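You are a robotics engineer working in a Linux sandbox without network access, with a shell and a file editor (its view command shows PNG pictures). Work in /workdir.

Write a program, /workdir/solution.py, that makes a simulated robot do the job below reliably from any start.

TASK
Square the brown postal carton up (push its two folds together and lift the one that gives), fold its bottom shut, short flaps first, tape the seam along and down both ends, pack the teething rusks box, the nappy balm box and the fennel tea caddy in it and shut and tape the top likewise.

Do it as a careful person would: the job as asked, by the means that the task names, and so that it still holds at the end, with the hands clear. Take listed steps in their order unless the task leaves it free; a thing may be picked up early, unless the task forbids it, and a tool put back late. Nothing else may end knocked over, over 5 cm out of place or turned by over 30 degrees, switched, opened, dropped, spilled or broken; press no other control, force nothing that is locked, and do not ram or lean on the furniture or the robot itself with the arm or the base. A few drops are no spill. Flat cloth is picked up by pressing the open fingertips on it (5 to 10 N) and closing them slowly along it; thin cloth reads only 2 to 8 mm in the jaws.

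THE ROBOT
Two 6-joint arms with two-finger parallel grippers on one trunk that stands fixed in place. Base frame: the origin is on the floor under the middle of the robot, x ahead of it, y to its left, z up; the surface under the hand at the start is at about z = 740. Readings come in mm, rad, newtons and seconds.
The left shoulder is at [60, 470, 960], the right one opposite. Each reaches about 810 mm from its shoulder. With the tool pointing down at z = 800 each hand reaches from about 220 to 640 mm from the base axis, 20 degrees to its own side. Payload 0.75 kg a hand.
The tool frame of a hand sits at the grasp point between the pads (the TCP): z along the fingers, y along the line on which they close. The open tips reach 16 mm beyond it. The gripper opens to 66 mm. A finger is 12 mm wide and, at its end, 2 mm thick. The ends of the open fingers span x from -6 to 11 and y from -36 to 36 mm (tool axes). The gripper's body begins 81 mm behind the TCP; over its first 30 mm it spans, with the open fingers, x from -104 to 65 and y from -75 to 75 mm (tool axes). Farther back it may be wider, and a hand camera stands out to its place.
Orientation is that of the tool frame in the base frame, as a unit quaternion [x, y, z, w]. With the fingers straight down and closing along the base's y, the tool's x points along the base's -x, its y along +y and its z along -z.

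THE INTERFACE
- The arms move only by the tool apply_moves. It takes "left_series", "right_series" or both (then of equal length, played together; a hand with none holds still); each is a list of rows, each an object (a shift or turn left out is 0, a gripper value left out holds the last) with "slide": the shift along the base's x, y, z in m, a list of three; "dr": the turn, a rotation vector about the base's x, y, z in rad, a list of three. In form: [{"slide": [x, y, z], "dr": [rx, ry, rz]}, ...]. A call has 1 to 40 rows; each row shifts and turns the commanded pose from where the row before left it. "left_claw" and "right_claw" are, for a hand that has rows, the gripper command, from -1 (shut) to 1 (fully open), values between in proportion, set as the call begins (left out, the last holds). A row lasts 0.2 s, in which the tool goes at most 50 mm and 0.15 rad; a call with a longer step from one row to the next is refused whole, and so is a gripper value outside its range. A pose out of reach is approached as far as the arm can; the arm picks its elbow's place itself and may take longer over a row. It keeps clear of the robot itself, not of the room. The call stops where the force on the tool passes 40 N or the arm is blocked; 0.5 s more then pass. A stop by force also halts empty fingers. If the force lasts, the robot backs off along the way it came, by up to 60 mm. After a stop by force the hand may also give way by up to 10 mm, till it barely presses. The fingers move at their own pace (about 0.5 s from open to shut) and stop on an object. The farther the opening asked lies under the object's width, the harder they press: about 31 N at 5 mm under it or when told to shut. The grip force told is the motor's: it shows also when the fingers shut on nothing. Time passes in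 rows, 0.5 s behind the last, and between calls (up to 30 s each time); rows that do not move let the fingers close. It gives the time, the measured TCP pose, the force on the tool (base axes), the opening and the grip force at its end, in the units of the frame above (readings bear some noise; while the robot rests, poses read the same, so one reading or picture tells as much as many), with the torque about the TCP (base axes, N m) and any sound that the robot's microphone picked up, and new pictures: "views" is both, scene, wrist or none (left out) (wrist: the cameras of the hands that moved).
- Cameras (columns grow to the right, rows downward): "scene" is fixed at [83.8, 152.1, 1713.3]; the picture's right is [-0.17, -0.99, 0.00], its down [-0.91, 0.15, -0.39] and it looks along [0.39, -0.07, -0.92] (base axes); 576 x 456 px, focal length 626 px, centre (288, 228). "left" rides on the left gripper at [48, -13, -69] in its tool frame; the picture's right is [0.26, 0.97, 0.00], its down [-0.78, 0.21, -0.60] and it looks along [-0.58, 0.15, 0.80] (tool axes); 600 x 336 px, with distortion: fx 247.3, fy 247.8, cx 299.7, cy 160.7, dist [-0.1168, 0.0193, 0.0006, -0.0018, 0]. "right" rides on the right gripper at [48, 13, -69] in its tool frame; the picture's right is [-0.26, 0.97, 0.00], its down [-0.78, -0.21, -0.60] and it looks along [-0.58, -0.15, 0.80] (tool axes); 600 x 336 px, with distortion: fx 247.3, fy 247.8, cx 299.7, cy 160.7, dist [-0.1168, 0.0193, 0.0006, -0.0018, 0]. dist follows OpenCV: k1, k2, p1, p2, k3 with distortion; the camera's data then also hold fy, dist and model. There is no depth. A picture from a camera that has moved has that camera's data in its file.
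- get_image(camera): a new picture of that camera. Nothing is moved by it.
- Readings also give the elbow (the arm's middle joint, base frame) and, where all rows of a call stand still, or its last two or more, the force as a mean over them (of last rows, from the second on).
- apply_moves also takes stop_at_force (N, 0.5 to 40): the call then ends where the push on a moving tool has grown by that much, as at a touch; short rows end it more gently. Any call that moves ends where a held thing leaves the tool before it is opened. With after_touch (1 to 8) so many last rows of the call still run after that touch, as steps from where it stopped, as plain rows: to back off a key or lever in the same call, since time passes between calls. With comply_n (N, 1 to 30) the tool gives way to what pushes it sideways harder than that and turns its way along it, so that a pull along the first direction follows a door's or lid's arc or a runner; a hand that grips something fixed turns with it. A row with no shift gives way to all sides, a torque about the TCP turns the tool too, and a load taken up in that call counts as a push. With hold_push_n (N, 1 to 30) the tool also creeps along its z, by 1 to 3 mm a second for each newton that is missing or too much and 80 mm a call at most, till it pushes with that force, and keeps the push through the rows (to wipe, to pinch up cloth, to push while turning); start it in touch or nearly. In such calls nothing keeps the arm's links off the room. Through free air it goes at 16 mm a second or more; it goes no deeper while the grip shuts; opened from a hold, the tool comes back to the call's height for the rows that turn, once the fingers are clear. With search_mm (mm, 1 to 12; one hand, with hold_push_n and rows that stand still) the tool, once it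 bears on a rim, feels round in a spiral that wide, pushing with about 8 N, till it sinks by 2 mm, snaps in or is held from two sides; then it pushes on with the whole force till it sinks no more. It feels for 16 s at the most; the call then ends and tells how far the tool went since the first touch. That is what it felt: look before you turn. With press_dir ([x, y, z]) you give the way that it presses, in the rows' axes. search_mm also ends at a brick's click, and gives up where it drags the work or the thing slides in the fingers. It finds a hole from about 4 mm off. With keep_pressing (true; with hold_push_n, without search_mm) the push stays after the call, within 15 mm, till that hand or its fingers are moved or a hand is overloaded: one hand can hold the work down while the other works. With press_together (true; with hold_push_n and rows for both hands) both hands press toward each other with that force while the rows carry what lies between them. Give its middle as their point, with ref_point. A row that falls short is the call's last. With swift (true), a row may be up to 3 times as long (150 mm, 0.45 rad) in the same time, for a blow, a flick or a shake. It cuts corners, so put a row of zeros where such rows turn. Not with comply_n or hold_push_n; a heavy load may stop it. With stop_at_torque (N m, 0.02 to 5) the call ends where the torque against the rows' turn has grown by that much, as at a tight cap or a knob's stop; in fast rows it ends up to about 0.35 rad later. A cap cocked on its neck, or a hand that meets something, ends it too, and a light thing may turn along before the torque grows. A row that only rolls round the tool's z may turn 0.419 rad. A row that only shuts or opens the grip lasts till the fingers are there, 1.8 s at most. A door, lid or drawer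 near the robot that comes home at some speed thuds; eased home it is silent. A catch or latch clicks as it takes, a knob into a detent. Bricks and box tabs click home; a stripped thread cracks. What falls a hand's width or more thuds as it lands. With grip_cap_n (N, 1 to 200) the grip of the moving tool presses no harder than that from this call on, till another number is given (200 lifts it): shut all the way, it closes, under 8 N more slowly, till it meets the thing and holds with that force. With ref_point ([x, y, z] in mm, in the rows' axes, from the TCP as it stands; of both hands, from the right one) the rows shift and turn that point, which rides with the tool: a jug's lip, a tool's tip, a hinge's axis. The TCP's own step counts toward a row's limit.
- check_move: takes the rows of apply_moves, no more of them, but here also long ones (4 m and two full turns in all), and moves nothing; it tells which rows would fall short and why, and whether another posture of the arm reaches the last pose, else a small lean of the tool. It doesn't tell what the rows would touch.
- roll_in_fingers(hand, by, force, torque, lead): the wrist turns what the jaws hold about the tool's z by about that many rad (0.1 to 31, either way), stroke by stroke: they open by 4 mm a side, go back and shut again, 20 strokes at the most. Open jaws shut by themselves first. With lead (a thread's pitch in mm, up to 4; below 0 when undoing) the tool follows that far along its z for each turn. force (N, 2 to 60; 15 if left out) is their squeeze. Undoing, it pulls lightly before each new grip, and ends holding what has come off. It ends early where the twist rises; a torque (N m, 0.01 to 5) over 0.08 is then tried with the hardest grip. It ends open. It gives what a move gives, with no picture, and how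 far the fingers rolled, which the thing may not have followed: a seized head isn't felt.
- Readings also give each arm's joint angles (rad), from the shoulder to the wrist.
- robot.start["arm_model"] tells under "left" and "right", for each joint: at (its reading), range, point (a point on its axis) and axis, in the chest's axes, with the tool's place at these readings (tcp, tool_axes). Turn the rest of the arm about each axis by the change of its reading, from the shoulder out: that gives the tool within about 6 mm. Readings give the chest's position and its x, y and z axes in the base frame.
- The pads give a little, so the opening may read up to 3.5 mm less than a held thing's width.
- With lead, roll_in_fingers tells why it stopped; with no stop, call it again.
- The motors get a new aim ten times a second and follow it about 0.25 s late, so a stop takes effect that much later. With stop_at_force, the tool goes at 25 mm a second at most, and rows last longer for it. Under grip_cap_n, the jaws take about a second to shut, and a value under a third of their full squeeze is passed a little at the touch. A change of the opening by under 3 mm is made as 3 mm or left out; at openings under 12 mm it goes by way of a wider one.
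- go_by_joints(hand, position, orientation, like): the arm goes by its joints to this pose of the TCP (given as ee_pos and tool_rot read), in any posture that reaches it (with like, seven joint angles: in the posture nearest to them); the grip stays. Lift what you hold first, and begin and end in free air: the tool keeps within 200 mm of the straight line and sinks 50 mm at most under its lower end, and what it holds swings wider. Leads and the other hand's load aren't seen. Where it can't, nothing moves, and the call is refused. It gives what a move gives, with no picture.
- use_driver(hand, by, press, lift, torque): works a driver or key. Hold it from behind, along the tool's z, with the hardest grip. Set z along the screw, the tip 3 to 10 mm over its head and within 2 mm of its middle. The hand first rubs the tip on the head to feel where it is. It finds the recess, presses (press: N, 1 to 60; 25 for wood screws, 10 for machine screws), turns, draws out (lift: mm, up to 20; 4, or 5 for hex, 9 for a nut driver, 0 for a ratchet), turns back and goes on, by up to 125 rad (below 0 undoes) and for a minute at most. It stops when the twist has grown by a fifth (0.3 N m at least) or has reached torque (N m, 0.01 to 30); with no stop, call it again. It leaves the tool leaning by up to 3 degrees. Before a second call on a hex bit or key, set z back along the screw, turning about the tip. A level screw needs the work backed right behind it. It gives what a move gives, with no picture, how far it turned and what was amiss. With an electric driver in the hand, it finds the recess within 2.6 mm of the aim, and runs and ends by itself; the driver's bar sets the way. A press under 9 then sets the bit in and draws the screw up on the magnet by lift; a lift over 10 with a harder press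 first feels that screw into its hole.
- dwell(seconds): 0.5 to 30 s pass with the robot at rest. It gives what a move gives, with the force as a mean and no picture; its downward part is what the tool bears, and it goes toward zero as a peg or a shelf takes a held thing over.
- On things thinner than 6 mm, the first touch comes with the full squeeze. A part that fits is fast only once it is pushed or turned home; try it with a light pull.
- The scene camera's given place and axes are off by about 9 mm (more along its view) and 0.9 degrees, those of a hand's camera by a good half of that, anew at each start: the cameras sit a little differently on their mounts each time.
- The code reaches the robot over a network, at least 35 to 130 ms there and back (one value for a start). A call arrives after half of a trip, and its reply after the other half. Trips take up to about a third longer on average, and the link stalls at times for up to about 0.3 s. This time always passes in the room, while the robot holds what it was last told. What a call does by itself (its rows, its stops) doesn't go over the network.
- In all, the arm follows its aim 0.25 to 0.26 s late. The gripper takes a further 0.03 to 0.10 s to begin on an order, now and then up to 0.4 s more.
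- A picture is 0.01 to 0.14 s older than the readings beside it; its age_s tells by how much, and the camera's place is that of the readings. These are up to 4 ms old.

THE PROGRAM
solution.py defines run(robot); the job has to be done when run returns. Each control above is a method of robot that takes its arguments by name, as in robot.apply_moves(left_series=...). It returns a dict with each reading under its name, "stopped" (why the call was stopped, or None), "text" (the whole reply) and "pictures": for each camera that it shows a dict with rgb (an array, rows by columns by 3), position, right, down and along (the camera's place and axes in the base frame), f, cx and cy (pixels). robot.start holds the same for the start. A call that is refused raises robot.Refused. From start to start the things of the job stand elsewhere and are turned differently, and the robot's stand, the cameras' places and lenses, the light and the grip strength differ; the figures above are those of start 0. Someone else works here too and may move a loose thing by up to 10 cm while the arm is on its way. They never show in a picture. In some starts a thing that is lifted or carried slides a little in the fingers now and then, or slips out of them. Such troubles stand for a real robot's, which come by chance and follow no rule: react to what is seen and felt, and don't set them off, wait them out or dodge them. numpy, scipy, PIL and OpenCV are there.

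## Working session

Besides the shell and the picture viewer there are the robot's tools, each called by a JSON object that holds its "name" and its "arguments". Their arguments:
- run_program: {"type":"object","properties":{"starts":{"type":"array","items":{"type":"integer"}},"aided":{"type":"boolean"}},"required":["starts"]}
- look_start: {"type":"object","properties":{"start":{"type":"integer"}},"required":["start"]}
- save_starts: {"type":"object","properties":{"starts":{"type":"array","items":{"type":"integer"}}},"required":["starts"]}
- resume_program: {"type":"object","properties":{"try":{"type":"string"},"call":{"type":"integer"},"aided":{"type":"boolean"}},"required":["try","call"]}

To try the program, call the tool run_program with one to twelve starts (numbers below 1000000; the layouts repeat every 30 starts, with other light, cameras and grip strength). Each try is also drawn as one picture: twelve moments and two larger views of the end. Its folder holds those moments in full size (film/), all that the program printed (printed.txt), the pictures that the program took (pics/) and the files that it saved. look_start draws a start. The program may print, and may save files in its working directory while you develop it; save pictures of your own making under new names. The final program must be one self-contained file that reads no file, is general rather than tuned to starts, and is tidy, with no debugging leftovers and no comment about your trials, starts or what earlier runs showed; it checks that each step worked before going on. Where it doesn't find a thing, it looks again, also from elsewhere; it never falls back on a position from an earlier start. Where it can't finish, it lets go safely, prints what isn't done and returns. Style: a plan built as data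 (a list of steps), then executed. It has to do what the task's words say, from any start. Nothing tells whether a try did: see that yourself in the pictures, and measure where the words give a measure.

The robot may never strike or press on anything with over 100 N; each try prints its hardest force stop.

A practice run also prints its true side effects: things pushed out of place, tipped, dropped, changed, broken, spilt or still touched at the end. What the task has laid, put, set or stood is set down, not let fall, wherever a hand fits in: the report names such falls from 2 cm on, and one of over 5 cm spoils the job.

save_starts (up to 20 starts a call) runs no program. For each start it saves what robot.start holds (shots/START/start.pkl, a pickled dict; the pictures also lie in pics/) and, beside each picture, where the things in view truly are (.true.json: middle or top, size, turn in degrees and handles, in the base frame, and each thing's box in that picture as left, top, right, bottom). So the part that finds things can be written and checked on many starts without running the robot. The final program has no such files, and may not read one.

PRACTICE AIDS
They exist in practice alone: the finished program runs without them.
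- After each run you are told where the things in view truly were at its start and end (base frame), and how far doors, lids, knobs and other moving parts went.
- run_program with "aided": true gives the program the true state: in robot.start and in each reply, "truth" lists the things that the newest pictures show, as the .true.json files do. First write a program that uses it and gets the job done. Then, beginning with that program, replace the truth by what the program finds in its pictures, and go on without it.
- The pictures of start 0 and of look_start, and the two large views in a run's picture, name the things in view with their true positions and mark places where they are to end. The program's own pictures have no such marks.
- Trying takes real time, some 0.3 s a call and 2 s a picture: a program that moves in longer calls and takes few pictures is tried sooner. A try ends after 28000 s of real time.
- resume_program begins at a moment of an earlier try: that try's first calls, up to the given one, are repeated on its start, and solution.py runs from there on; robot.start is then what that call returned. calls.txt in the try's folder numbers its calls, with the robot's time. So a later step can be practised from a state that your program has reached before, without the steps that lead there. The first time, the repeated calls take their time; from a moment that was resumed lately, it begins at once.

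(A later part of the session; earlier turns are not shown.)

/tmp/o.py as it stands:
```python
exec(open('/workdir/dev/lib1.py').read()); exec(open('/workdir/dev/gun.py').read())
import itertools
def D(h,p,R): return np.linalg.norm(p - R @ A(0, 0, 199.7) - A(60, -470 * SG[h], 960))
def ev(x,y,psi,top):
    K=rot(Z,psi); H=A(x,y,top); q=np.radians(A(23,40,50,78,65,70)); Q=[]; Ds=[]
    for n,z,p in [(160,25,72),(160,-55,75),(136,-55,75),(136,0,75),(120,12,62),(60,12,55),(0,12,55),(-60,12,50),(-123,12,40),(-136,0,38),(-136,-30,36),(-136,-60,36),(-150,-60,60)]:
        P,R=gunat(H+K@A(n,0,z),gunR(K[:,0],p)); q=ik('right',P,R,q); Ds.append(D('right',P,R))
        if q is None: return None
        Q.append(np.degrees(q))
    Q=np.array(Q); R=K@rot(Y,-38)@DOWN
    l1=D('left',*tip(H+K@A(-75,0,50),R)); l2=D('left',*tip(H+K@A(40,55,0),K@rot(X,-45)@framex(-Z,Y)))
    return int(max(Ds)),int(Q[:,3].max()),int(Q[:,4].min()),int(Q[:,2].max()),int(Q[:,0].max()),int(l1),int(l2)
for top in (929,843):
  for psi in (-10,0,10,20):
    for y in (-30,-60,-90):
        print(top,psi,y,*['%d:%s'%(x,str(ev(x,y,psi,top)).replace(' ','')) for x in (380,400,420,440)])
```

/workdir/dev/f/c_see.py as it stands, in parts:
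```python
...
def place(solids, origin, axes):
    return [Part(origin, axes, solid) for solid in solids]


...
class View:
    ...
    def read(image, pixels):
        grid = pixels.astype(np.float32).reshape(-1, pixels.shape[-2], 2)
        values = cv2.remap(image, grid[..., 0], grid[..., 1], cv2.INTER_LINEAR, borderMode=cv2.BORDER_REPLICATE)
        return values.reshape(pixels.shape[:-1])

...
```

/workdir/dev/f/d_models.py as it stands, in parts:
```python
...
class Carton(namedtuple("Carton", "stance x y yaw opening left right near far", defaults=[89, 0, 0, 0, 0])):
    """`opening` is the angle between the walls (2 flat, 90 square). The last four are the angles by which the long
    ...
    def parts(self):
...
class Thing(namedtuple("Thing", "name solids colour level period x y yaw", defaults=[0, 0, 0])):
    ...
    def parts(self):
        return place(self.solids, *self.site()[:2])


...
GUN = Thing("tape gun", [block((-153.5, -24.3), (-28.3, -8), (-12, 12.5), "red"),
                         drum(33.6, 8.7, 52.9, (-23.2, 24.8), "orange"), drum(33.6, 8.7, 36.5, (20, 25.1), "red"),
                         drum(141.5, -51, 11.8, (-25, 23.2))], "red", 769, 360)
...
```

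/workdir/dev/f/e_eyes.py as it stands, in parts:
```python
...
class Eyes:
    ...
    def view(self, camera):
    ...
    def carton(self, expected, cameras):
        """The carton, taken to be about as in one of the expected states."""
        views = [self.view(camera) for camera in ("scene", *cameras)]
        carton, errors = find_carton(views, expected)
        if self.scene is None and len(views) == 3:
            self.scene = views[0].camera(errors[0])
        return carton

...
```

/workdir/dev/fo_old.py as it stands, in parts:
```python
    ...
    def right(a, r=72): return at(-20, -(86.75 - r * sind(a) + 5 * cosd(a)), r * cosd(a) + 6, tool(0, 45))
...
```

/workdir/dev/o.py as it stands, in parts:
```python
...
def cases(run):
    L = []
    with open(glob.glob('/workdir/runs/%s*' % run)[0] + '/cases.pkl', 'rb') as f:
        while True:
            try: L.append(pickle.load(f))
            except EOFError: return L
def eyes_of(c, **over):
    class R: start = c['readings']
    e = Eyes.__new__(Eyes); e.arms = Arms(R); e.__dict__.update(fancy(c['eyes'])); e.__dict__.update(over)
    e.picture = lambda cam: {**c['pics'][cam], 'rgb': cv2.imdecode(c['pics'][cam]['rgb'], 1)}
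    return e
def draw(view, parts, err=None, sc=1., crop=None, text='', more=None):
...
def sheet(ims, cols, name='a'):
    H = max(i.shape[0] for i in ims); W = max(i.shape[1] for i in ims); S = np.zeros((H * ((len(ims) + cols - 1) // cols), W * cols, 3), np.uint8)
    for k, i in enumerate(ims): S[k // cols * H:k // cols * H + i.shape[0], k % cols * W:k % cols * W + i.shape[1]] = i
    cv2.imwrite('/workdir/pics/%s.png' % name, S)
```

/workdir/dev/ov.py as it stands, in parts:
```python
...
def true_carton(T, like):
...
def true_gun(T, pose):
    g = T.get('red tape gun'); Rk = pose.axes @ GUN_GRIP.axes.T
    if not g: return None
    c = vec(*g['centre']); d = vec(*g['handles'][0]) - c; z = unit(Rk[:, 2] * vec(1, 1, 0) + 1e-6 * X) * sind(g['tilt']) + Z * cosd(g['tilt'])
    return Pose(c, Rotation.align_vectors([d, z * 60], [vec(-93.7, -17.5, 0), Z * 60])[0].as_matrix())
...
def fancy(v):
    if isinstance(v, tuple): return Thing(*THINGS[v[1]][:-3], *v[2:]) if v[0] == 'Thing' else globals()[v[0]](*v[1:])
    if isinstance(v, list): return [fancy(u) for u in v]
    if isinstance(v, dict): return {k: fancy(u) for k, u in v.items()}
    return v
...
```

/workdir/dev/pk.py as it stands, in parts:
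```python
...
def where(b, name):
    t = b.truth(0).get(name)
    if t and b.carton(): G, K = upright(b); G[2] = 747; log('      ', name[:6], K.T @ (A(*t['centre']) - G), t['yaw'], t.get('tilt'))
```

```bash
cd /workdir; cat dev/f/g_carton.py
```

```text
# ---------------------------------------------------------------- the job's state

CLEAR = {"left": Pose(vec(280, 300, 1000), DOWN), "right": Pose(vec(300, -380, 1000), DOWN)}


class Job:
    def __init__(self, robot):
        self.arms = Arms(robot)
        self.eyes = Eyes(robot, self.arms)
        self.carton = Carton("lying", 400, 30, -90, 2)
        self.attempt = 0
        self.put_back = self.gun_place = None

    def look(self, *expected, cameras=()):
        self.carton = self.eyes.carton(expected or [self.carton], cameras)
        return self.carton

    def approach(self, move, site=Carton.site, **paths):
        """Brings the hands up to the carton and looks from there, anew if it is no longer where it was."""
        for _ in range(3):
            before = self.carton
            move(site(before), **paths)
            if self.look(cameras=HANDS).is_near(*before[1:4], 15, 6):
                return site(self.carton)
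        raise Trouble("the carton doesn't stay put")

    def stand_clear(self):
        self.arms.swing(**CLEAR)

    def let_go(self):
        """Sets down what is carried, eases off, draws the fingers back and takes the hands away."""
        put_back, self.put_back = self.put_back, None
        if put_back:
            put_back()
        hands = self.arms.hands
        self.arms.go(speed=4, **{name: hand.goal._replace(force=ZERO) for name, hand in hands.items()})
        self.arms.grip(**{name: max(hand.opening, 20) for name, hand in hands.items()})
        backed = {name: moved(hand.goal, 10 * Z - 40 * hand.goal.axes[:, 2]) for name, hand in hands.items()}
        self.arms.fly(speed=12, **{name: [pose, moved(pose, max(0, 1060 - pose.position[2]) * Z)]
                                   for name, pose in backed.items()})
        self.stand_clear()


def check(condition, complaint):
    if not condition:
        raise Trouble(complaint)


def survey(job):
    """Finds the flat carton. The hands' cameras then view it from close by, which shows how the scene's truly sits."""
    job.stand_clear()
    job.eyes.calibrate()
    job.look()
    job.approach(job.arms.fly, **both(lambda side: Pose(vec(85 - 155 * side, -130, 220), rot(Z, 90) @ DOWN)))
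    check(job.eyes.scene, "the hands' cameras don't see the carton")


# ---------------------------------------------------------------- squaring up

FLAT_PLACE = (315, 20, -90)


def drag_into_reach(job):
    """Draws the flat carton clear of the other things, with the fingertips pressed on it."""
    arms, depth = job.arms, dict.fromkeys(HANDS, 0)

    def press(side, above=0, force=0):
        height = (9.7 + depth["left"] if side > 0 else 13.7 + depth["right"]) + above
        return tip_at(vec(85 - 135 * side, -28, height), axes_zx(-Z, -Y), -force * Z)

    if job.carton.opening > 12 or job.carton.is_near(*FLAT_PLACE, 20, 6):
        return
    arms.grip(left=0, right=0)
    site = job.approach(arms.fly, **both(press, [70]))
    arms.fly(site, **both(press, [20]))
    depth = arms.touch(site, **both(press))
    goal = Carton("lying", *FLAT_PLACE, 2)
    frames = [between(site, goal.site(), t) for t in np.linspace(0, 1, 6)]
    arms.go(speed=10, rest=2, **carried(both(press, [0, 8]), frames))
    arms.go(goal.site(), 4, **both(press, [0], [15]))
    arms.fly(goal.site(), **both(press, [90]))
    check(job.look(goal).is_near(*FLAT_PLACE, 35, 10), "the flat carton didn't come along")


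def carried(grips, frames):
    return {name: [within(frame, grip[-1]) for frame in frames] for name, grip in grips.items()}


def slanted(side, tilt):
    """Fingers that point down and toward the lying carton's middle, and close along its length."""
    return axes_zx(side * sind(tilt) * X - cosd(tilt) * Z, -Y)


class Squaring:
    """The left fingers stand on the table as a stop for the one fold; the right ones push the other fold toward it
    and lift it along its arc."""

    def __init__(self, job):
        self.job, self.arms = job, job.arms
        self.stop, self.fold = vec(-135, -15, 1.9), vec(292, -15, 0.75)
        self.site = job.carton.site()

    def tip(self, hand):
        return self.site.axes.T @ (hand.tip - self.site.position)

    def arc(self, opening):
        return self.fold + 170 * vec(cosd(opening) - 1, 0, sind(opening) - sind(2))

    def backstop(self, force=0, tilt=22, above=0):
        return tip_at(self.stop + above * Z, slanted(1, tilt), force * (0.5 * X - (above == 0) * Z))

    def push(self, opening, force, tilt, below=0):
        toward_stop = -unit(vec(240 + 170 * cosd(opening), 0, 170 * sind(opening)))
        return tip_at(self.arc(opening) - below * Z, slanted(-1, tilt), force * toward_stop)

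    def astride(self, opening, above=0, down=0):
        """Open fingers on both sides of the lifted fold; pushing it down drives it on along its arc."""
        axes = slanted(-1, 90 - opening / 2)
        point = self.arc(opening) + (1.5 + above) * Z + axes[:, 2] * (14 * cosd(opening / 2) - 3.5) / sind(opening / 2)
        return tip_at(point, axes, -(2.2 + down * cosd(opening)) / sind(opening) * (down > 0) * X - down * Z)

    def prise_open(self, lift):
        arms, right = self.arms, self.arms.right

        def beside(side, above):
            return tip_at((self.stop if side > 0 else self.fold + 12 * X) + above * Z, slanted(side, 22))

        def poke(along, force=0):
            return tip_at(self.fold + along * X, slanted(-1, 22), -force * X)

        arms.grip(left=6, right=0)
        site = self.site = self.job.approach(arms.fly, **both(beside, [90]))
        arms.fly(site, 15, **both(beside, [20]))
        arms.touch(site, **both(beside, [0]))
        self.stop, self.fold = self.tip(arms.left), at_height(self.fold, self.tip(right)[2] + lift)
        arms.go(site, 4, left=self.backstop()._replace(force=-8 * Z), right=poke(14))
        for _ in range(4):
            arms.go(site, 2, right=[poke(12), poke(6)])
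            right.trim(1, Z)
            if abs(self.tip(right)[2] - self.fold[2]) < 0.8:
                break
        for along in range(-8, -50, -4):
            arms.go(site, 2, right=poke(along))
            if self.tip(right)[0] - self.fold[0] - along > 3.5:
                break
        self.fold[0] = self.tip(right)[0]
        arms.go(site, 2, left=self.backstop(9), right=poke(0, 6))
        arms.go(site, 5, rest=2, left=[self.backstop(10), self.backstop(12)],
                right=[self.push(10, 0, 28)._replace(force=-force * X) for force in (7, 13)])
        stages = ((16, 10), (24, 6), (35, 4))
        arms.go(site, 6, left=[self.backstop(force) for _, force in stages],
                right=[self.push(opening, force, 28) for opening, force in stages])
        check(self.job.look(self.seen_at(35), self.seen_at(2)).opening > 20, "the fold didn't lift")

    def seen_at(self, opening):
        return Carton("lying", *within(self.site, Pose(at_height(self.fold - 290 * X, 0) + 15 * Y, DOWN)).position[:2],
                      heading(self.site.axes[:, 0]), opening)

    def push_square(self):
        """Carries the half-open carton to where there is room, and bends it well past square, as it springs back."""
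        arms, site = self.arms, self.site
        arms.go(site, 6, left=self.backstop(3), right=[self.push(48, 3, 30, 1), self.push(60, 3, 30, 2)])
        arms.go(site, 2, left=self.backstop(2, above=5))
        site = self.site = within(site, Pose(vec(80, 95, 0), np.eye(3)))
        arms.go(site, 6, left=[self.backstop(4, 22, 7), self.backstop(3, 30, 7), self.backstop(3, 40, 7)],
                right=[self.push(60, 4, 30, 2), self.push(72, 3, 38, 3), self.push(80, 3, 45, 3)])
        arms.go(site, right=self.push(80, 0, 45, 3)._replace(force=-2 * X))
        arms.grip(right=28)
        above = arms.touch(site, right=self.astride(80)._replace(force=-2 * X))["right"]
        arms.go(site, 3, right=[self.astride(80, above, 10), self.astride(84, above, 11)])
        arms.go(site, 5, rest=0, left=[moved(self.backstop(0, 40, 12), -15 * X), moved(self.backstop(0, 42, 40), -35 * X)],
                right=[self.astride(88, above, 11), self.astride(94, above, 10)])
        arms.fly(site, 25, left=moved(self.backstop(0, 45, 200), -160 * X))
        over = ((100, 9), (107, 8), (114, 7), (120, 6), (126, 5), (132, 5))
        arms.go(site, 6, rest=2, right=[self.astride(opening, above, down) for opening, down in over])
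        arms.wait(30)
        arms.wait(30)
        back = ((125, 3), (115, 3), (105, 3), (97, 3), (90, 2), (80, 0))
        arms.go(site, 6, right=[self.astride(opening, above, down) for opening, down in back])
        arms.fly(site, 8, right=moved(self.astride(80, above), 25 * X + 40 * Z))


def square_up(job):
    squaring = Squaring(job)
    squaring.prise_open((8.5, 10, 7)[job.attempt % 3])
    squaring.push_square()
    check(job.look(squaring.seen_at(86), squaring.seen_at(50)).opening > 76, "the carton sprang back")


# ---------------------------------------------------------------- moving the squared carton

def tumble(job, grips, start, end, axis, heights):
    """Lifts the carton, rolls it by a quarter about an axis of the frame it is held by, and lowers it. `heights` are
    that frame's before and after, and `end` gives its place and axes but for the roll."""
    frames = []
    for t in np.linspace(0, 1, 11):
        position, axes, _ = between(start, end, t)
        height = TABLE + heights[0] * cosd(90 * t) + heights[1] * sind(90 * t) + 18
        frames.append(Pose(at_height(position, height), axes @ rot(axis, 90 * t)))
    job.arms.go(speed=11, turn=0.06, **carried(grips, frames))
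    down = Pose(at_height(end.position, TABLE + heights[1] + end.position[2]), frames[-1].axes)
    job.arms.go(down, 4, **grips)
    return down


def check_pinch(job):
    check(all(0.3 < hand.opening < 6 for hand in job.arms.hands.values()), "a hand missed its flap")


def stand_up(job):
    """Takes the lying carton by its short bottom flaps and stands it on its top flaps."""
    arms = job.arms

    def site(carton):
        return moved(carton.frame(), 58 * cosd(carton.opening) * carton.frame().axes[:, 0])

    def pinch(side, back=0, above=0):
        axes = rot(X, -10) @ axes_zy(Y, -X)
        return Pose(vec(-122 * side, -119, 58 + above) - back * axes[:, 2], axes)

    arms.grip(left=43, right=43)
    arms.fly(site(job.carton), **both(pinch, [60, 120]))
    frame = job.approach(arms.fly, site, **both(pinch, [60, 10]))
    arms.fly(frame, 10, **both(pinch, [45]))
    arms.go(frame, 8, **both(pinch))
    arms.grip(left=0, right=0)
    check_pinch(job)
    frame = tumble(job, both(pinch), frame, Pose(vec(345, -20, 3), rot(Z, -90)), -X, (88.5, 136.5))
    arms.grip(left=40, right=40)
    arms.go(frame, 15, **both(pinch, [28]))
    arms.swing(left=Pose(vec(300, 300, 1060), DOWN), right=Pose(vec(300, -330, 1060), DOWN))
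    check(job.look(Carton("inverted", 345, -18, 90)).opening > 76, "the carton didn't stay square")


# Where along the seam each hand pinches its long flap, and how it is held, so that both wrists stay within range.
ACROSS = {1: (0, rot(Y, 15) @ axes_zx(-Z, X)), -1: (-30, rot(Y, -52) @ axes_zx(-Z, -X))}
TURNING = {1: (0, rot(Y, 3) @ DOWN), -1: (-25, rot(Y, -45) @ DOWN)}
ALONG = {1: (0, DOWN), -1: (0, DOWN)}
BY_THE_ENDS = {1: (45, DOWN), -1: (45, DOWN)}


def long_pinch(holds, reach=66):
    def pinch(side, angle, back=0, force=0):
        along, axes = holds[side]
        flap = rot(X, side * (angle[side] if isinstance(angle, dict) else angle))
        point = vec(along, side * WIDE, LONG_WALL - SHORT_WALL) + flap @ (reach * Z - back * axes[:, 2])
        return tip_at(point, flap @ axes, -force * Z)
    return pinch


def bend_out(job, site, pinch, angle, force):
    """Bends both pinched long flaps outward by this angle, eases them back to where they will rest, and lets go."""
    arms, rest = job.arms, -0.57 * (angle - 10)
    arms.go(site, 10, 0.06, 3, **both(pinch, *[(a, 0, force) for a in np.linspace(0, -angle, 6)]))
    arms.go(site, 10, 0.06, **both(pinch, *[[a] for a in np.linspace(-angle, rest, 4)]))
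    arms.grip(left=40, right=40)
    arms.fly(site, 20, **both(pinch, (rest, 60)))
    return rest


def spread_long_flaps(job):
    """Makes room for the hands between the long flaps."""
    arms, pinch = job.arms, long_pinch(ACROSS)
    arms.grip(left=40, right=40)
    arms.fly(job.carton.site(), **both(pinch, (0, 110)))
    site = job.approach(arms.fly, **both(pinch, (0, 55)))
    arms.fly(site, 10, **both(pinch, [0]))
    arms.grip(left=0, right=0)
    check_pinch(job)
    rest = bend_out(job, site, pinch, 34, 4)
    arms.fly(site, 20, **both(pinch, (0, 120)))
    carton = job.look(job.carton._replace(left=rest, right=rest))
    check(max(carton.left, carton.right) < -4, "the long flaps didn't stay spread")


def slide(job, x, y, yaw, holds=ALONG):
    """Slides the standing carton to this place by its long flaps, and again if it ends up too far off."""
    arms, pinch = job.arms, long_pinch(holds)
    for _ in range(3):
        angles = {1: np.clip(job.carton.left, -30, 0), -1: np.clip(job.carton.right, -30, 0)}
        arms.grip(left=40, right=40)
        arms.swing(job.carton.site(), **both(pinch, (angles, 90 if holds is ALONG else 62)))
        site = job.approach(arms.fly, **both(pinch, (angles, 55)))
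        arms.fly(site, 10, **both(pinch, [angles]))
        arms.grip(left=0, right=0)
        check_pinch(job)
        goal = job.carton._replace(x=x, y=y, yaw=yaw)
        frames = [between(site, goal.site(), t) for t in np.linspace(0, 1, 10)]
        arms.go(speed=11, turn=0.08, rest=2, **carried(both(pinch, [angles]), frames))
        job.carton = goal
        arms.grip(left=40, right=40)
        arms.fly(goal.site(), 20, **both(pinch, (angles, 70 if holds is ALONG else 50)))
        if job.look().is_near(x, y, yaw, 9, 4):
            return
        pinch, holds = long_pinch(ALONG), ALONG
    raise Trouble("the carton didn't slide into place")


def tip_over(job):
    """Clamps the inverted carton between the hands and rolls it onto its far end."""
    arms = job.arms

    def site(carton):
        return within(carton.site(), Pose(vec(-25, 0, -SHORT_WALL), np.eye(3)))

    def clamp(side, half, force=0, above=0, tilt=0):
        return tip_at(vec(0, side * half, above), rot(X, side * (tilt - 90)) @ axes_zx(-Z, side * Y), -side * force * Y)

    arms.swing(site(job.carton), **both(clamp, (170, 0, 170, 40)))
    arms.grip(left=63, right=63)
    frame = job.approach(arms.fly, site, **both(clamp, (150, 0, 100, 30)))
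    arms.fly(frame, **both(clamp, (115, 0, 20, 15), [105]))
    arms.go(frame, 4, **both(clamp, [88.5], (88.5, 10)))
    frame = tumble(job, both(clamp, (88.5, 10)), frame, Pose(vec(410, -20, -3), np.eye(3)), Y, (136.5, 148.5))
    arms.go(moved(frame, 3 * Z), 4, **both(clamp, [88.5], [110]))
    arms.fly(moved(frame, 63 * Z), **both(clamp, [140]))
    job.look(Carton("on end", 412, -20, 0))


def set_upright(job):
    """Takes the carton by its long top flaps, sets it on its bottom and spreads those flaps."""
    arms, pinch = job.arms, long_pinch(BY_THE_ENDS, 60)

    def site(carton):
        return moved(carton.site(), -SHORT_WALL * carton.site().axes[:, 2])

    def hold(side, back=0, above=0, out=0):
        return moved(pinch(side, 0, back), vec(above, side * out, SHORT_WALL))

    arms.swing(**both(lambda side: Pose(vec(300, 260 * side - 20, 1000), rot(Y, -45) @ DOWN)))
    arms.grip(left=43, right=43)
    arms.fly(site(job.carton), **both(hold, (70, 30, 60)))
    frame = job.approach(arms.fly, site, **both(hold, (60, 10)))
    arms.fly(frame, 10, **both(hold, [45]))
    arms.go(frame, 8, **both(hold))
    arms.grip(left=0, right=0)
    check_pinch(job)
    frame = tumble(job, both(hold), frame, Pose(vec(372, 45, -5), rot(Y, -90)), Y, (123.5, 52.25))
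    frame = moved(frame, SHORT_WALL * Z)
    rest = bend_out(job, frame, pinch, 52, 0)
    arms.fly(frame, 20, **both(lambda side: moved(pinch(side, rest, 110), 40 * side * Y)))
    job.look(Carton("upright", 378, 45, 0, left=rest, right=rest))


# ---------------------------------------------------------------- folding the flaps

def on_flap(outward, hinge, radius, angle, axes, off, force):
    """Fingertips `off` the outer face of a flap that is folded in by this angle, `radius` from its hinge."""
    normal = outward * cosd(angle) + Z * sind(angle)
    return tip_at(hinge + radius * (Z * cosd(angle) - outward * sind(angle)) + off * normal, axes, -force * normal)


def on_short_flap(end, angle, off, force, tilt, roll=0):
    axes = rot(X, roll) @ rot(Y, end * tilt) @ axes_zx(-Z, -end * X)
    off += 2 + 6 * abs(cosd(angle + tilt))
    return on_flap(end * X, end * LONG * X, np.interp(angle, [90, 150], [66, 60]), angle, axes, off, force)


def on_long_flap(side, angle, off=0, force=0):
    tilt = np.interp(angle, [-25, 40, 90], [58, 42, 35])
    axes = rot(X, -side * tilt) @ axes_zx(-Z, -side * Y)
    off += 2 + 6 * abs(cosd(angle + tilt))
    return on_flap(side * Y, vec(20, side * WIDE, 3.5), np.interp(angle, [40, 90], [68, 56]), angle, axes, off, force)


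def beside(side, along=20, out=170, above=130):
    return tip_at(vec(along, side * out, above), rot(X, -side * 40) @ axes_zx(-Z, -side * Y))


def short_fold(*angles):
    return [(angle, 0, min(angle / 25, 4)) for angle in angles]


OVERBEND, EASE_BACK = short_fold(105, 120, 130, 140, 155), [[angle] for angle in (140, 125, 110, 95, 80)]


def fold_bottom_short_flaps(job):
    """Bends both short flaps far into the empty carton, so that they spring back no farther than level."""
    arms = job.arms

    def push(side, angle, off=0, force=0):
        return on_short_flap(side, angle, off, force, np.interp(angle, [0, 70, 100, 150], [40, 30, 22, 0]))

    def above(side):
        return tip_at(vec(150 * side, 0, 150), rot(Y, 30 * side) @ axes_zx(-Z, -side * X))

    arms.fly(job.carton.site(), **both(lambda side: tip_at(vec(190 * side, 0, 190), rot(Y, 20 * side) @ axes_zx(-Z, Y))))
    arms.grip(left=59, right=59)
    site = job.approach(arms.fly, **both(above))
    arms.fly(site, 15, **both(push, (0, 30), (0, 12)))
    arms.go(site, 6, **both(push, *short_fold(0, 15, 30, 45, 60, 75, 90), *OVERBEND))
    arms.wait(15)
    arms.go(site, 8, **both(push, *EASE_BACK))
    arms.fly(site, **both(above))
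    carton = job.look(job.carton._replace(near=100, far=100), cameras=HANDS)
    check(min(carton.near, carton.far) > 84, "the short flaps sprang back")


def fold_top_short_flaps(job):
    """Bends the far flap well in, over the empty half, and the near one, over the goods, until it is level."""
    arms = job.arms

    def push(side, angle, off=0, force=0):
        if side > 0:
            return on_short_flap(-1, angle, off, force, np.interp(angle, [0, 70, 100], [40, 30, 25]))
        tilt = np.interp(angle, [0, 70, 100, 150], [25, 15, 10, -5])
        return on_short_flap(1, angle, off, force, tilt, np.interp(angle, [0, 30, 60], [30, 15, 0]))

    def above(side, angle, off, height):
        pose = push(side, angle, off)
        return tip_at(at_height(pose.position + TO_TIP * pose.axes[:, 2], height), pose.axes)

    arms.grip(left=50, right=50)
    site = job.approach(arms.swing, **both(above, (0, 30, 140)))
    arms.fly(site, 15, **both(push, (0, 30), (0, 12)))
    arms.go(site, 6, **both(push, *short_fold(0, 15, 30, 45, 60, 75, 92)))
    arms.go(site, 6, right=both(push, *OVERBEND)["right"])
    arms.wait(15)
    arms.go(site, 8, left=[push(1, angle) for angle in (85, 75, 65, 55, 45)], right=both(push, *EASE_BACK)["right"])
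    arms.fly(site, left=above(1, 30, 0, 130), right=above(-1, 50, 0, 130))
    check(job.look(job.carton._replace(near=55, far=98), cameras=HANDS).far > 84, "the far flap sprang back")


def long_fold(first):
    angles = (first, 0, 15, 30, 45, 60, 75, 90)
    return [(angle, 0, np.interp(angle, [first, 30, 90], [0, 3, 8.5])) for angle in angles]


def check_pressed(job, *hands):
    for hand in hands:
        check(hand.tip[2] < job.carton.site().position[2] + 18, f"the {hand.name} long flap doesn't go down")


def fold_bottom_long_flaps(job):
    arms = job.arms
    arms.grip(left=59, right=59)
    site = job.approach(arms.fly, **both(beside))
    arms.fly(site, 15, **both(on_long_flap, (-15, 35), (-15, 12)))
    arms.go(site, 6, **both(on_long_flap, *long_fold(-15)))
    check_pressed(job, arms.left, arms.right)


def fold_top_long_flaps(job):
    """The left hand keeps the near flap level until the right long flap lies on it."""
    arms = job.arms

    def on_near_flap(angle, off=0, force=0):
        axes = rot(Y, -np.interp(angle, [0, 60, 90], [30, 20, 10])) @ rot(Z, -15) @ axes_zx(-Z, -Y)
        return on_flap(-X, vec(-LONG, 35, 0), np.interp(angle, [0, 90], [66, 55]), angle, axes, off + 4, force)

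    def fold(name):
        arms.fly(site, 15, **{name: both(on_long_flap, (-23, 35), (-23, 12))[name]})
        arms.go(site, 6, **{name: both(on_long_flap, *long_fold(-23))[name]})
        check_pressed(job, arms.hands[name])

    arms.grip(left=0, right=59)
    site = job.approach(arms.swing, left=on_near_flap(50, 75), right=beside(-1, out=180))
    arms.go(site, 8, rest=2, left=[on_near_flap(*stage) for stage in ((50, 15), (60, 0, 2), (75, 0, 3), (92, 0, 4))])
    fold("right")
    arms.fly(site, 15, left=[on_near_flap(90, 10), on_near_flap(90, 115)._replace(axes=on_near_flap(40).axes)])
    arms.fly(site, left=beside(1, out=180))
    arms.grip(left=59)
    fold("left")


HOLDING = rot(Z, -25) @ rot(Y, -38) @ DOWN


def hold_shut(job):
    """The left hand takes over both long flaps, one finger on each, near the seam's near end."""
    arms, site = job.arms, job.carton.site()

    def across_seam(angle, off=0, force=0):
        return moved(on_flap(Y, vec(-70, WIDE - 30, 7.2), 57, angle, HOLDING, 1.75, force), off * Z)

    arms.wait(5)
    arms.go(site, 8, rest=0, left=[on_long_flap(1, angle) for angle in (80, 65, 50, 35)])
    arms.fly(site, left=[beside(1, 0, 120, 120), tip_at(vec(-70, 90, 120), rot(Z, -25) @ rot(Y, -20) @ DOWN),
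                         across_seam(45, 45)])
    arms.grip(left=OPEN)
    arms.fly(site, 10, left=across_seam(45, 12))
    stages = ((50, 1), (60, 3), (75, 6), (90, 10), (90, 14))
    arms.go(site, 5, rest=2, left=[across_seam(angle, 0, force) for angle, force in stages])
    arms.go(site, 5, rest=0, right=on_long_flap(-1, 90))
    arms.fly(site, 20, right=[on_long_flap(-1, 90, 25), beside(-1, above=120)])
    arms.swing(right=CLEAR["right"])
    carton = job.look(job.carton._replace(left=90, right=90, near=92, far=92))
    check(min(carton.left, carton.right) > 78, "a long flap got away")
```

```bash
cd /workdir; cat dev/ov.py dev/o.py; cat dev/B dev/LS; ls runs | tail -12
```

```text
# ================================================================ DEV OVERLAY
import pickle, os, time, traceback
np.set_printoptions(precision=1, suppress=True, linewidth=200)
def log(*a):
    with open('log.txt', 'a') as f: f.write(' '.join(' '.join(str(x) for x in a).split()).replace('[ ', '[') + '\n')
def I(v): return np.round(v).astype(int)
class Rec:
    def __init__(s, robot):
        s.r = robot; s.start = s.last = robot.start; s.Refused = robot.Refused; s.n = CFG.get('call', 0); s.T = {}; s.pics = {}
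    def __getattr__(s, name):
        def call(**kw):
            r = getattr(s.r, name)(**kw); s.n += 1
            if name == 'get_image':
                s.pics.update(r['pictures']); s.T.update({t['name'].replace('brown postal carton', 'c'): t for t in r.get('truth', [])})
            else:
                s.last = r; s.T = {}; s.pics = {}
                if r['stopped']: log(s.n, 'STOP', r['stopped'][:90])
                if r.get('heard') and 'rip' not in r['heard']: log(s.n, 'HEARD', r['heard'])
            return r
        return call
def true_carton(T, like):
    P, Q, D, E = [], [], [], []; th = np.nan; fl = np.full(8, np.nan)
    for k, sg in (('c left wall', 0), ('c right wall', 0), ('c back wall', 1)):
        if k in T: th = 180 - T[k]['now'] if sg else T[k]['now']
    if np.isnan(th): th = 2 if like.opening < 6 else 88
    d = vec(cosd(th), 0, sind(th)); mid = dict(front=-86.75 * d, back=86.75 * d, left=-121.75 * X, right=121.75 * X); ax = dict(front=-X, back=X, left=d, right=-d)
    if th < 12 and 'c' in T: return Carton('lying', *T['c']['centre'][:2], T['c']['yaw'], th)
    for k, t in T.items():
        w = k.split()
        if k == 'c': P.append(mid['front']); Q.append(t['centre'])
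        elif w[0] == 'c' and w[-1] == 'wall': P.append(mid[w[1]]); Q.append(t['centre'])
        elif w[0] == 'c' and w[-1] == 'flap':
            e = 1 if w[2] == 'top' else -1; fl[list(mid).index(w[1]) + 2 + 2 * e] = t['now']
            P.append(mid[w[1]] + e * Y * (47 if w[1] in ('left', 'right') else 50.5)); Q.append(t['pivot']); D.append(-e * ax[w[1]] * 60); E.append(vec(*t['axis']) * 60)
    if len(P) < 2 or not D: return None
    P, Q = np.array(P), np.array(Q); R = Rotation.align_vectors(np.r_[Q - Q.mean(0), E], np.r_[P - P.mean(0), D])[0].as_matrix(); G = Q.mean(0) - R @ P.mean(0)
    k = np.argmax(np.abs(R[2]))
    if k == 2:
        if 'c' in T: return Carton('lying', *T['c']['centre'][:2], T['c']['yaw'], th)
        return Carton('lying', *(G - 86.75 * R @ d)[:2], heading(R[:, 0]), th)
    if k == 0: st = 'on end'; up = R[:, 1]; n = R[:, 0] * np.sign(R[2, 0]); yaw = heading(-up)
    else:
        st = 'upright' if R[2, 1] > 0 else 'inverted'; up = R[:, 1] * np.sign(R[2, 1]); n = R[:, 0] * np.sign(R[:, 0] @ rot(Z, like.yaw)[:, 0]); yaw = heading(n)
    f = fl[4:] if up @ R[:, 1] > 0 else fl[:4]
    return Carton(st, G[0], G[1], yaw, th if up @ R[:, 1] > 0 else 180 - th, *(f[:2] if np.cross(n, up) @ R[:, 2] > 0 else f[1::-1]), *(f[2:] if n @ R[:, 0] > 0 else f[:1:-1]))
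def true_thing(T, thing):
    t = [t for k, t in T.items() if thing.name in k]
    if t: return thing._replace(x=t[0]['centre'][0], y=t[0]['centre'][1], yaw=thing.yaw + (wrap(t[0]['yaw'] - thing.yaw, thing.period) if thing.period else 0))
def true_gun(T, pose):
    g = T.get('red tape gun'); Rk = pose.axes @ GUN_GRIP.axes.T
    if not g: return None
    c = vec(*g['centre']); d = vec(*g['handles'][0]) - c; z = unit(Rk[:, 2] * vec(1, 1, 0) + 1e-6 * X) * sind(g['tilt']) + Z * cosd(g['tilt'])
    return Pose(c, Rotation.align_vectors([d, z * 60], [vec(-93.7, -17.5, 0), Z * 60])[0].as_matrix())
THINGS = {t.name: t for t in (RUSKS, BALM, CADDY, GUN)}
def plain(v):
    if isinstance(v, Thing): return ('Thing', v.name, *v[-3:])
    if isinstance(v, (Carton, Pose, Load)): return (type(v).__name__, *v)
    if isinstance(v, (list, tuple)): return [plain(u) for u in v]
    if isinstance(v, dict): return {k: plain(u) for k, u in v.items()}
    return v
def fancy(v):
    if isinstance(v, tuple): return Thing(*THINGS[v[1]][:-3], *v[2:]) if v[0] == 'Thing' else globals()[v[0]](*v[1:])
    if isinstance(v, list): return [fancy(u) for u in v]
    if isinstance(v, dict): return {k: fancy(u) for k, u in v.items()}
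    return v
def eye_state(e): return plain({k: v for k, v in e.__dict__.items() if k not in ('robot', 'arms', 'finger_views')})
def dump(e, kind, args, state):
    r = e.robot
    if not CFG.get('dump', 1): return
    pics = {c: {**p, 'rgb': cv2.imencode('.png', p['rgb'])[1]} for c, p in r.pics.items()}
    with open('cases.pkl', 'ab') as f: pickle.dump(dict(kind=kind, n=r.n, step=CFG.get('now'), args=plain(args), eyes=state, pics=pics, T=r.T, readings={k: v for k, v in r.last.items() if k not in ('pictures', 'text', 'truth', 'arm_model')}), f)
def fmt(c): return '%s %s' % (c.stance, I(np.nan_to_num(vec(*c[1:]), nan=999))) if c else 'None'
_carton, _thing, _held = Eyes.carton, Eyes.thing, getattr(Eyes, 'held_gun', None)
def e_carton(e, expected, cameras):
    st = eye_state(e); t0 = time.process_time(); err = None
    try: c = _carton(e, expected, cameras)
    except Trouble as x: c, err = None, x
    t = true_carton(e.robot.T, c or expected[0]); dump(e, 'carton', (expected, list(cameras)), st)
    log(e.robot.n, 'carton', len(cameras) + 1, fmt(t or c), *(('err', np.nan_to_num(vec(*c[1:4]) - vec(*t[1:4])), I(np.nan_to_num(vec(*c[4:]) - vec(*t[4:])))) if c and t else ('' if c else 'UNSEEN',)), '%.1fs' % (time.process_time() - t0))
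    if 'c' in CFG['truth'] and t: return Carton(t.stance, *np.where(np.isnan(t[1:]), expected[0][1:], t[1:]))
    if err: raise err
    return c
def e_thing(e, camera, thing, reach):
    st = eye_state(e); c = _thing(e, camera, thing, reach); t = true_thing(e.robot.T, thing); dump(e, 'thing', (camera, thing, reach), st)
    log(e.robot.n, thing.name[:8], I((t or c)[-3:]) if t or c else '', *(('err', vec(*c[-3:]) - vec(*t[-3:])) if c and t else ('' if c else 'UNSEEN',)))
    return t if 't' in CFG['truth'] else c
def e_held(e, *args):
    st = eye_state(e); pose = e.arms.right.pose; Rk = pose.axes @ GUN_GRIP.axes.T; c = Pose(pose.position - Rk @ GUN_GRIP.position, Rk)
    if _held: c = _held(e, *args)
    for cam in ('scene', 'right', 'left'):
        if cam not in e.robot.pics and 'g' in CFG['truth']: e.picture(cam)
    t = true_gun(e.robot.T, pose); dump(e, 'held', args, st); CFG['gun'] = (c, t)
    return t if 'g' in CFG['truth'] and t else c
Eyes.carton, Eyes.thing, Eyes.held_gun = e_carton, e_thing, e_held
_tgo = Taping.go
def t_go(s, *W, **kw):
    r = _tgo(s, *W, **kw); c, t = CFG['gun']; R = s.arms.robot; site = s.site(); loc = lambda g: site.axes.T @ (g.position + g.axes @ ROLLER - site.position); w = W[-1]
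    tc = true_carton(R.T, s.job.carton); pit = lambda g: np.degrees(np.arctan2(-g.axes[2, 0], g.axes[:, 0] @ site.axes[:, 0])); est = loc(c)
    if tc and t: site = moved(tc.site(), 5.25 * Z)
    log(R.n, 'T', I(w[:3]), w[3] if len(w) > 3 else '', '>', *((I(loc(t)), 'p%.0f' % pit(t), 'e', I(est - loc(t))) if t else (I(est), 'p%.0f' % pit(c))), 'M%.1f' % R.last['right_ft_torque'][1], 'w%.0f' % s.arms.right.opening, 'D%d' % np.linalg.norm(forward('right', s.arms.right.joints).wrist - shoulder('right')), R.last.get('heard') or '')
    return r
Taping.go = t_go
LIM = vec([-3.05, 3.05], [-1.81, 1.22], [0.035, 3.1], [-3.05, 3.05], [-1.83, 2.19], [-3.05, 3.05])
_aims = Hand.aims
def h_aims(h, poses):
    q = h.joints
    for p in [h.goal] + poses:
        q1 = inverse(h.name, p, q)
        if (q1 < LIM[:, 0]).any() or (q1 > LIM[:, 1]).any() or np.abs(q1 - q).max() > .6 or q1[2] < .3: log('!! joints', h.name, I(p.position), I(np.degrees(q)), I(np.degrees(q1))); break
        q = q1
    return _aims(h, poses)
Hand.aims = h_aims
_go = Arms.go
def a_go(a, *args, **kw):
    _go(a, *args, **kw)
    with open('moves.txt', 'a') as f:
        for n, h in a.hands.items():
            if n in kw: f.write(' '.join(('%d %s %s e%s %.1f F%s w%.1f' % (a.robot.n, n[0], I(h.tip), h.pose.position - h.goal.position, np.degrees(np.linalg.norm(to_rotvec(h.pose.axes @ h.goal.axes.T))), I(h.force), h.opening)).split()).replace('[ ', '[') + '\n')
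Arms.go = a_go
_job = Job.__init__
def j_init(job, robot):
    if 'state' not in CFG: return _job(job, robot)
    fv = Eyes.finger_view; Eyes.finger_view = lambda *a: None; robot.start = {**robot.start, 'pictures': dict(left=0, right=0)}
    if 'left_ee_pos' not in robot.start: robot.start.update(pickle.loads(CFG['state'])['readings']); robot.last = robot.start
    _job(job, robot); Eyes.finger_view = fv; S = pickle.loads(CFG['state'])
    job.__dict__.update(fancy(S['job'])); job.eyes.__dict__.update(fancy(S['eyes']))
    for n, h in job.arms.hands.items(): h.__dict__.update(fancy(S[n]))
Job.__init__ = j_init
def logged(i, step):
    def action(job, *a):
        r = job.arms.robot; CFG['now'] = step.action.__name__
        S = dict(job=plain({k: v for k, v in job.__dict__.items() if k not in ('arms', 'eyes', 'put_back')}), eyes=eye_state(job.eyes), readings={k: v for k, v in r.last.items() if k not in ('pictures', 'text', 'truth', 'arm_model')}, **{n: plain(h.__dict__) for n, h in job.arms.hands.items()})
        with open('steps.pkl', 'ab') as f: pickle.dump((r.n, i, pickle.dumps(S)), f)
        log('=====', i, step.action.__name__, 'call', r.n, 't%d' % r.last['time_s'])
        if i > CFG.get('until', 99): raise SystemError('until')
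        try: return step.action(job, *a)
        except Trouble as x:
            log('TROUBLE', x)
            if CFG.get('halt'): raise SystemError('halt')
            raise
    return step._replace(action=action)
PLAN[:] = [logged(i, s) if i >= CFG.get('first', 0) else s._replace(action=lambda *a: None) for i, s in enumerate(PLAN)]
_run = run
def run(robot):
    try: _run(Rec(robot)); log('===== END')
    except Exception as x: log('FAILED', repr(x), [(f.name, f.lineno) for f in traceback.extract_tb(x.__traceback__)[-4:]])
# offline replay of recorded looks
import glob, sys, os
CFG = dict(truth='', dump=0)
for f in sorted(glob.glob('/workdir/dev/f/*.py')) + ['/workdir/dev/ov.py']: exec(compile(open(f).read(), f, 'exec'))
Eyes.carton, Eyes.thing, Hand.aims = _carton, _thing, _aims
if _held: Eyes.held_gun = _held
def cases(run):
    L = []
    with open(glob.glob('/workdir/runs/%s*' % run)[0] + '/cases.pkl', 'rb') as f:
        while True:
            try: L.append(pickle.load(f))
            except EOFError: return L
def eyes_of(c, **over):
    class R: start = c['readings']
    e = Eyes.__new__(Eyes); e.arms = Arms(R); e.__dict__.update(fancy(c['eyes'])); e.__dict__.update(over)
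    e.picture = lambda cam: {**c['pics'][cam], 'rgb': cv2.imdecode(c['pics'][cam]['rgb'], 1)}
    return e
def draw(view, parts, err=None, sc=1., crop=None, text='', more=None):
    im = cv2.resize(view.rgb[..., ::-1], None, fx=sc, fy=sc, interpolation=cv2.INTER_CUBIC if sc > 1 else cv2.INTER_AREA); px = np.zeros((0, 2))
    for P, colr in ((more, (0, 0, 255)), (parts, None)):
        if not P: continue
        ends, share, n, col = outline(view, P, err, 3)
        px = (view.project(points_on(P, ends, share), err) + .5) * sc - .5
        for p, e in zip(px, col): cv2.circle(im, tuple(np.round(p * 16).astype(int).tolist()), 8, colr or ((0, 255, 0) if e else (255, 255, 0)), -1, cv2.LINE_AA, 4)
    if crop:
        c = np.clip((px.max(0) + px.min(0)) / 2 if len(px) else 0 * view.size, vec(*crop) / 2, vec(*im.shape[1::-1]) - vec(*crop) / 2).astype(int); im = im[c[1] - crop[1] // 2:c[1] + crop[1] // 2, c[0] - crop[0] // 2:c[0] + crop[0] // 2].copy()
    cv2.putText(im, str(text), (3, 12), 0, .45, (0, 255, 255), 1); return im
def sheet(ims, cols, name='a'):
    H = max(i.shape[0] for i in ims); W = max(i.shape[1] for i in ims); S = np.zeros((H * ((len(ims) + cols - 1) // cols), W * cols, 3), np.uint8)
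    for k, i in enumerate(ims): S[k // cols * H:k // cols * H + i.shape[0], k % cols * W:k % cols * W + i.shape[1]] = i
    cv2.imwrite('/workdir/pics/%s.png' % name, S)
#!/usr/bin/env python3
# B [truth=ctg] [until=N] [halt=1] [dump=0] [from=RUNDIR:STEP[:k]] | B final : build solution.py
import sys, glob, pickle, py_compile
src = ''.join(open(f).read().rstrip() + '\n\n\n' for f in sorted(glob.glob('/workdir/dev/f/*.py'))).rstrip() + '\n'
if sys.argv[1:] != ['final']:
    C = dict(truth='')
    for a in sys.argv[1:]:
        k, v = a.split('='); C[k] = int(v) if v.isdigit() else v
    if 'from' in C:
        d, step, *k = C.pop('from').split(':'); L = []
        with open(glob.glob('/workdir/runs/%s*' % d)[0] + '/steps.pkl', 'rb') as f:
            while True:
                try: L.append(pickle.load(f))
                except EOFError: break
        C['call'], C['first'], C['state'] = [l for l in L if l[1] == int(step)][int(k[0]) if k else 0]; print('resume', glob.glob('/workdir/runs/%s*' % d)[0], 'call', C['call'])
    src += '\nCFG = %r\n' % C + open('/workdir/dev/ov.py').read()
open('/workdir/solution.py', 'w').write(src); py_compile.compile('/workdir/solution.py', doraise=True)
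#!/bin/bash
# events of the runs with this number
for d in /workdir/runs/$1*; do echo "## $(basename $d)"; awk '/=====/{s=$2" "$3; if($2=="END")print "END"; next} /STOP|TROUBLE|FAIL|HEARD [^s]|UNSEEN|!!/{print s": "$0}' $d/log.txt | grep -v "stand_up: !! joints" | cut -c1-170; done
077_start34
077_start39
077_start42
077_start43
077_start49
078_start34
079_start30
079_start31
079_start37
079_start42
079_start43
079_start49
```

```bash
cd /workdir; grep -n " T " runs/079_start30*/log.txt | head -30 | cut -c1-120; cat > dev/t1.py <<'E'
exec(open('/workdir/dev/o.py').read())
C=[c for c in cases(sys.argv[1]) if c['kind']=='held']
print(len(C))
ims=[]
for i in map(int,sys.argv[2:]):
    c=C[i]; e=eyes_of(c); carton=fancy(c['args'])[0]; t=true_gun(c['T'],e.arms.right.pose); tc=true_carton(c['T'],carton) or carton
    tc=Carton(tc.stance,*np.where(np.isnan(tc[1:]),carton[1:],tc[1:]))
    P=place(GUN.solids,t.position,t.axes)+tc.parts()
    for cam in ('scene','left','right'):
        v=e.view(cam)
        ims.append(draw(v,P,None,1.6 if cam=='scene' else 1,(500,330),i))
sheet(ims,3)
E
python3 dev/t1.py 079_start30 3 6 11 20
```

```text
32:156 T [160 50 56] (0, 0) > [156 -120 51] p57 e [5 4 1] M0.3 w22 D509
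33:160 T [160 40 56] > [160 2 41] p56 e [2 3 0] M0.2 w22 D522
34:164 T [158 -44 58] > [158 -6 -44] p59 e [4 4 0] M0.1 w22 D498
35:168 T [150 -46 58] > [149 -1 -44] p58 e [3 3 0] M0.2 w22 D491
36:172 T [135 -46 76] (-3, 0) > [135 0 -47] p77 e [-5 1 1] M-0.7 w22 D553 rip
37:176 T [135 -28 76] (-5.5, 0) > [135 2 -32] p76 e [-28 0 2] M-0.9 w24 D559 rip
38:180 T [135 -6 75] (-5.5, 0) > [135 -1 -8] p75 e [-29 1 1] M-0.9 w24 D563 rip
39:184 T [132 20 66] > [135 5 16] p66 e [1 -2 3] M0.2 w22 D527
40:188 T [108 20 66] > [113 0 17] p66 e [0 0 3] M0.2 w22 D508
41:192 T [102 11 66] (-1.5, -8) > [103 -1 9] p65 e [-12 -2 0] M-0.7 w22 D501 rip
42:196 T [78 11 66] (-1.5, -8) > [81 -3 9] p65 e [-10 -4 0] M-0.6 w22 D480 rip
43:203 T [48 11 66] (-1.5, -8) > [51 -6 9] p65 e [-12 1 0] M-0.6 w22 D453 rip, rip
44:207 T [18 11 66] (-1.5, -8) > [19 -5 9] p65 e [-12 3 0] M-0.6 w22 D426 rip
45:211 T [-12 11 66] (-1.5, -8) > [-11 -5 9] p65 e [-12 3 0] M-0.5 w22 D402 rip, rip
46:215 T [-42 11 66] (-1.5, -8) > [-41 -6 9] p65 e [-12 3 -1] M-0.5 w22 D378 rip
47:219 T [-72 11 66] (-1.5, -8) > [-68 -4 9] p65 e [-13 4 -1] M-0.5 w22 D355 rip, rip
48:223 T [-102 11 66] (-1.5, -8) > [-98 -4 9] p65 e [-14 5 -1] M-0.5 w22 D334 rip
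49:227 T [-115 11 66] (-1.5, -8) > [-113 -3 9] p65 e [-12 3 -1] M-0.6 w22 D325 rip
50:232 T [-143 8 28] > [-144 1 8] p29 e [1 5 3] M0.3 w22 D186
51:236 T [-142 -8 28] > [-142 -2 -8] p28 e [1 4 2] M0.3 w22 D174
52:240 T [-135 -8 28] (6, 0) > [-135 -3 -13] p30 e [14 2 20] M1.0 w23 D175 rip
53:244 T [-135 -22 28] (7, -1) > [-136 -5 -31] p31 e [15 2 22] M0.8 w23 D170 rip
54:248 T [-135 -35 28] (7, -1) > [-135 -9 -45] p31 e [15 5 21] M0.9 w23 D164 rip
55:252 T [-157 6 38] > [-173 -2 -7] p45 e [18 6 17] M0.3 w23 D213
57:256 T [-165 60 45] > [-183 -7 48] p53 e [21 6 15] M0.3 w23 D272 snap
58:260 T [-100 85 60] (0, 0) > [-120 -203 78] p67 e [24 7 10] M0.1 w23 D350
98:438 T [160 50 56] (0, 0) > [158 -118 52] p57 e [4 2 2] M0.2 w22 D490
99:442 T [160 40 56] > [158 2 39] p56 e [2 3 1] M0.2 w22 D501
100:446 T [158 -44 58] > [157 0 -44] p59 e [4 2 1] M0.3 w22 D491
101:450 T [150 -46 58] > [150 0 -47] p59 e [3 1 2] M0.2 w22 D484
52
```

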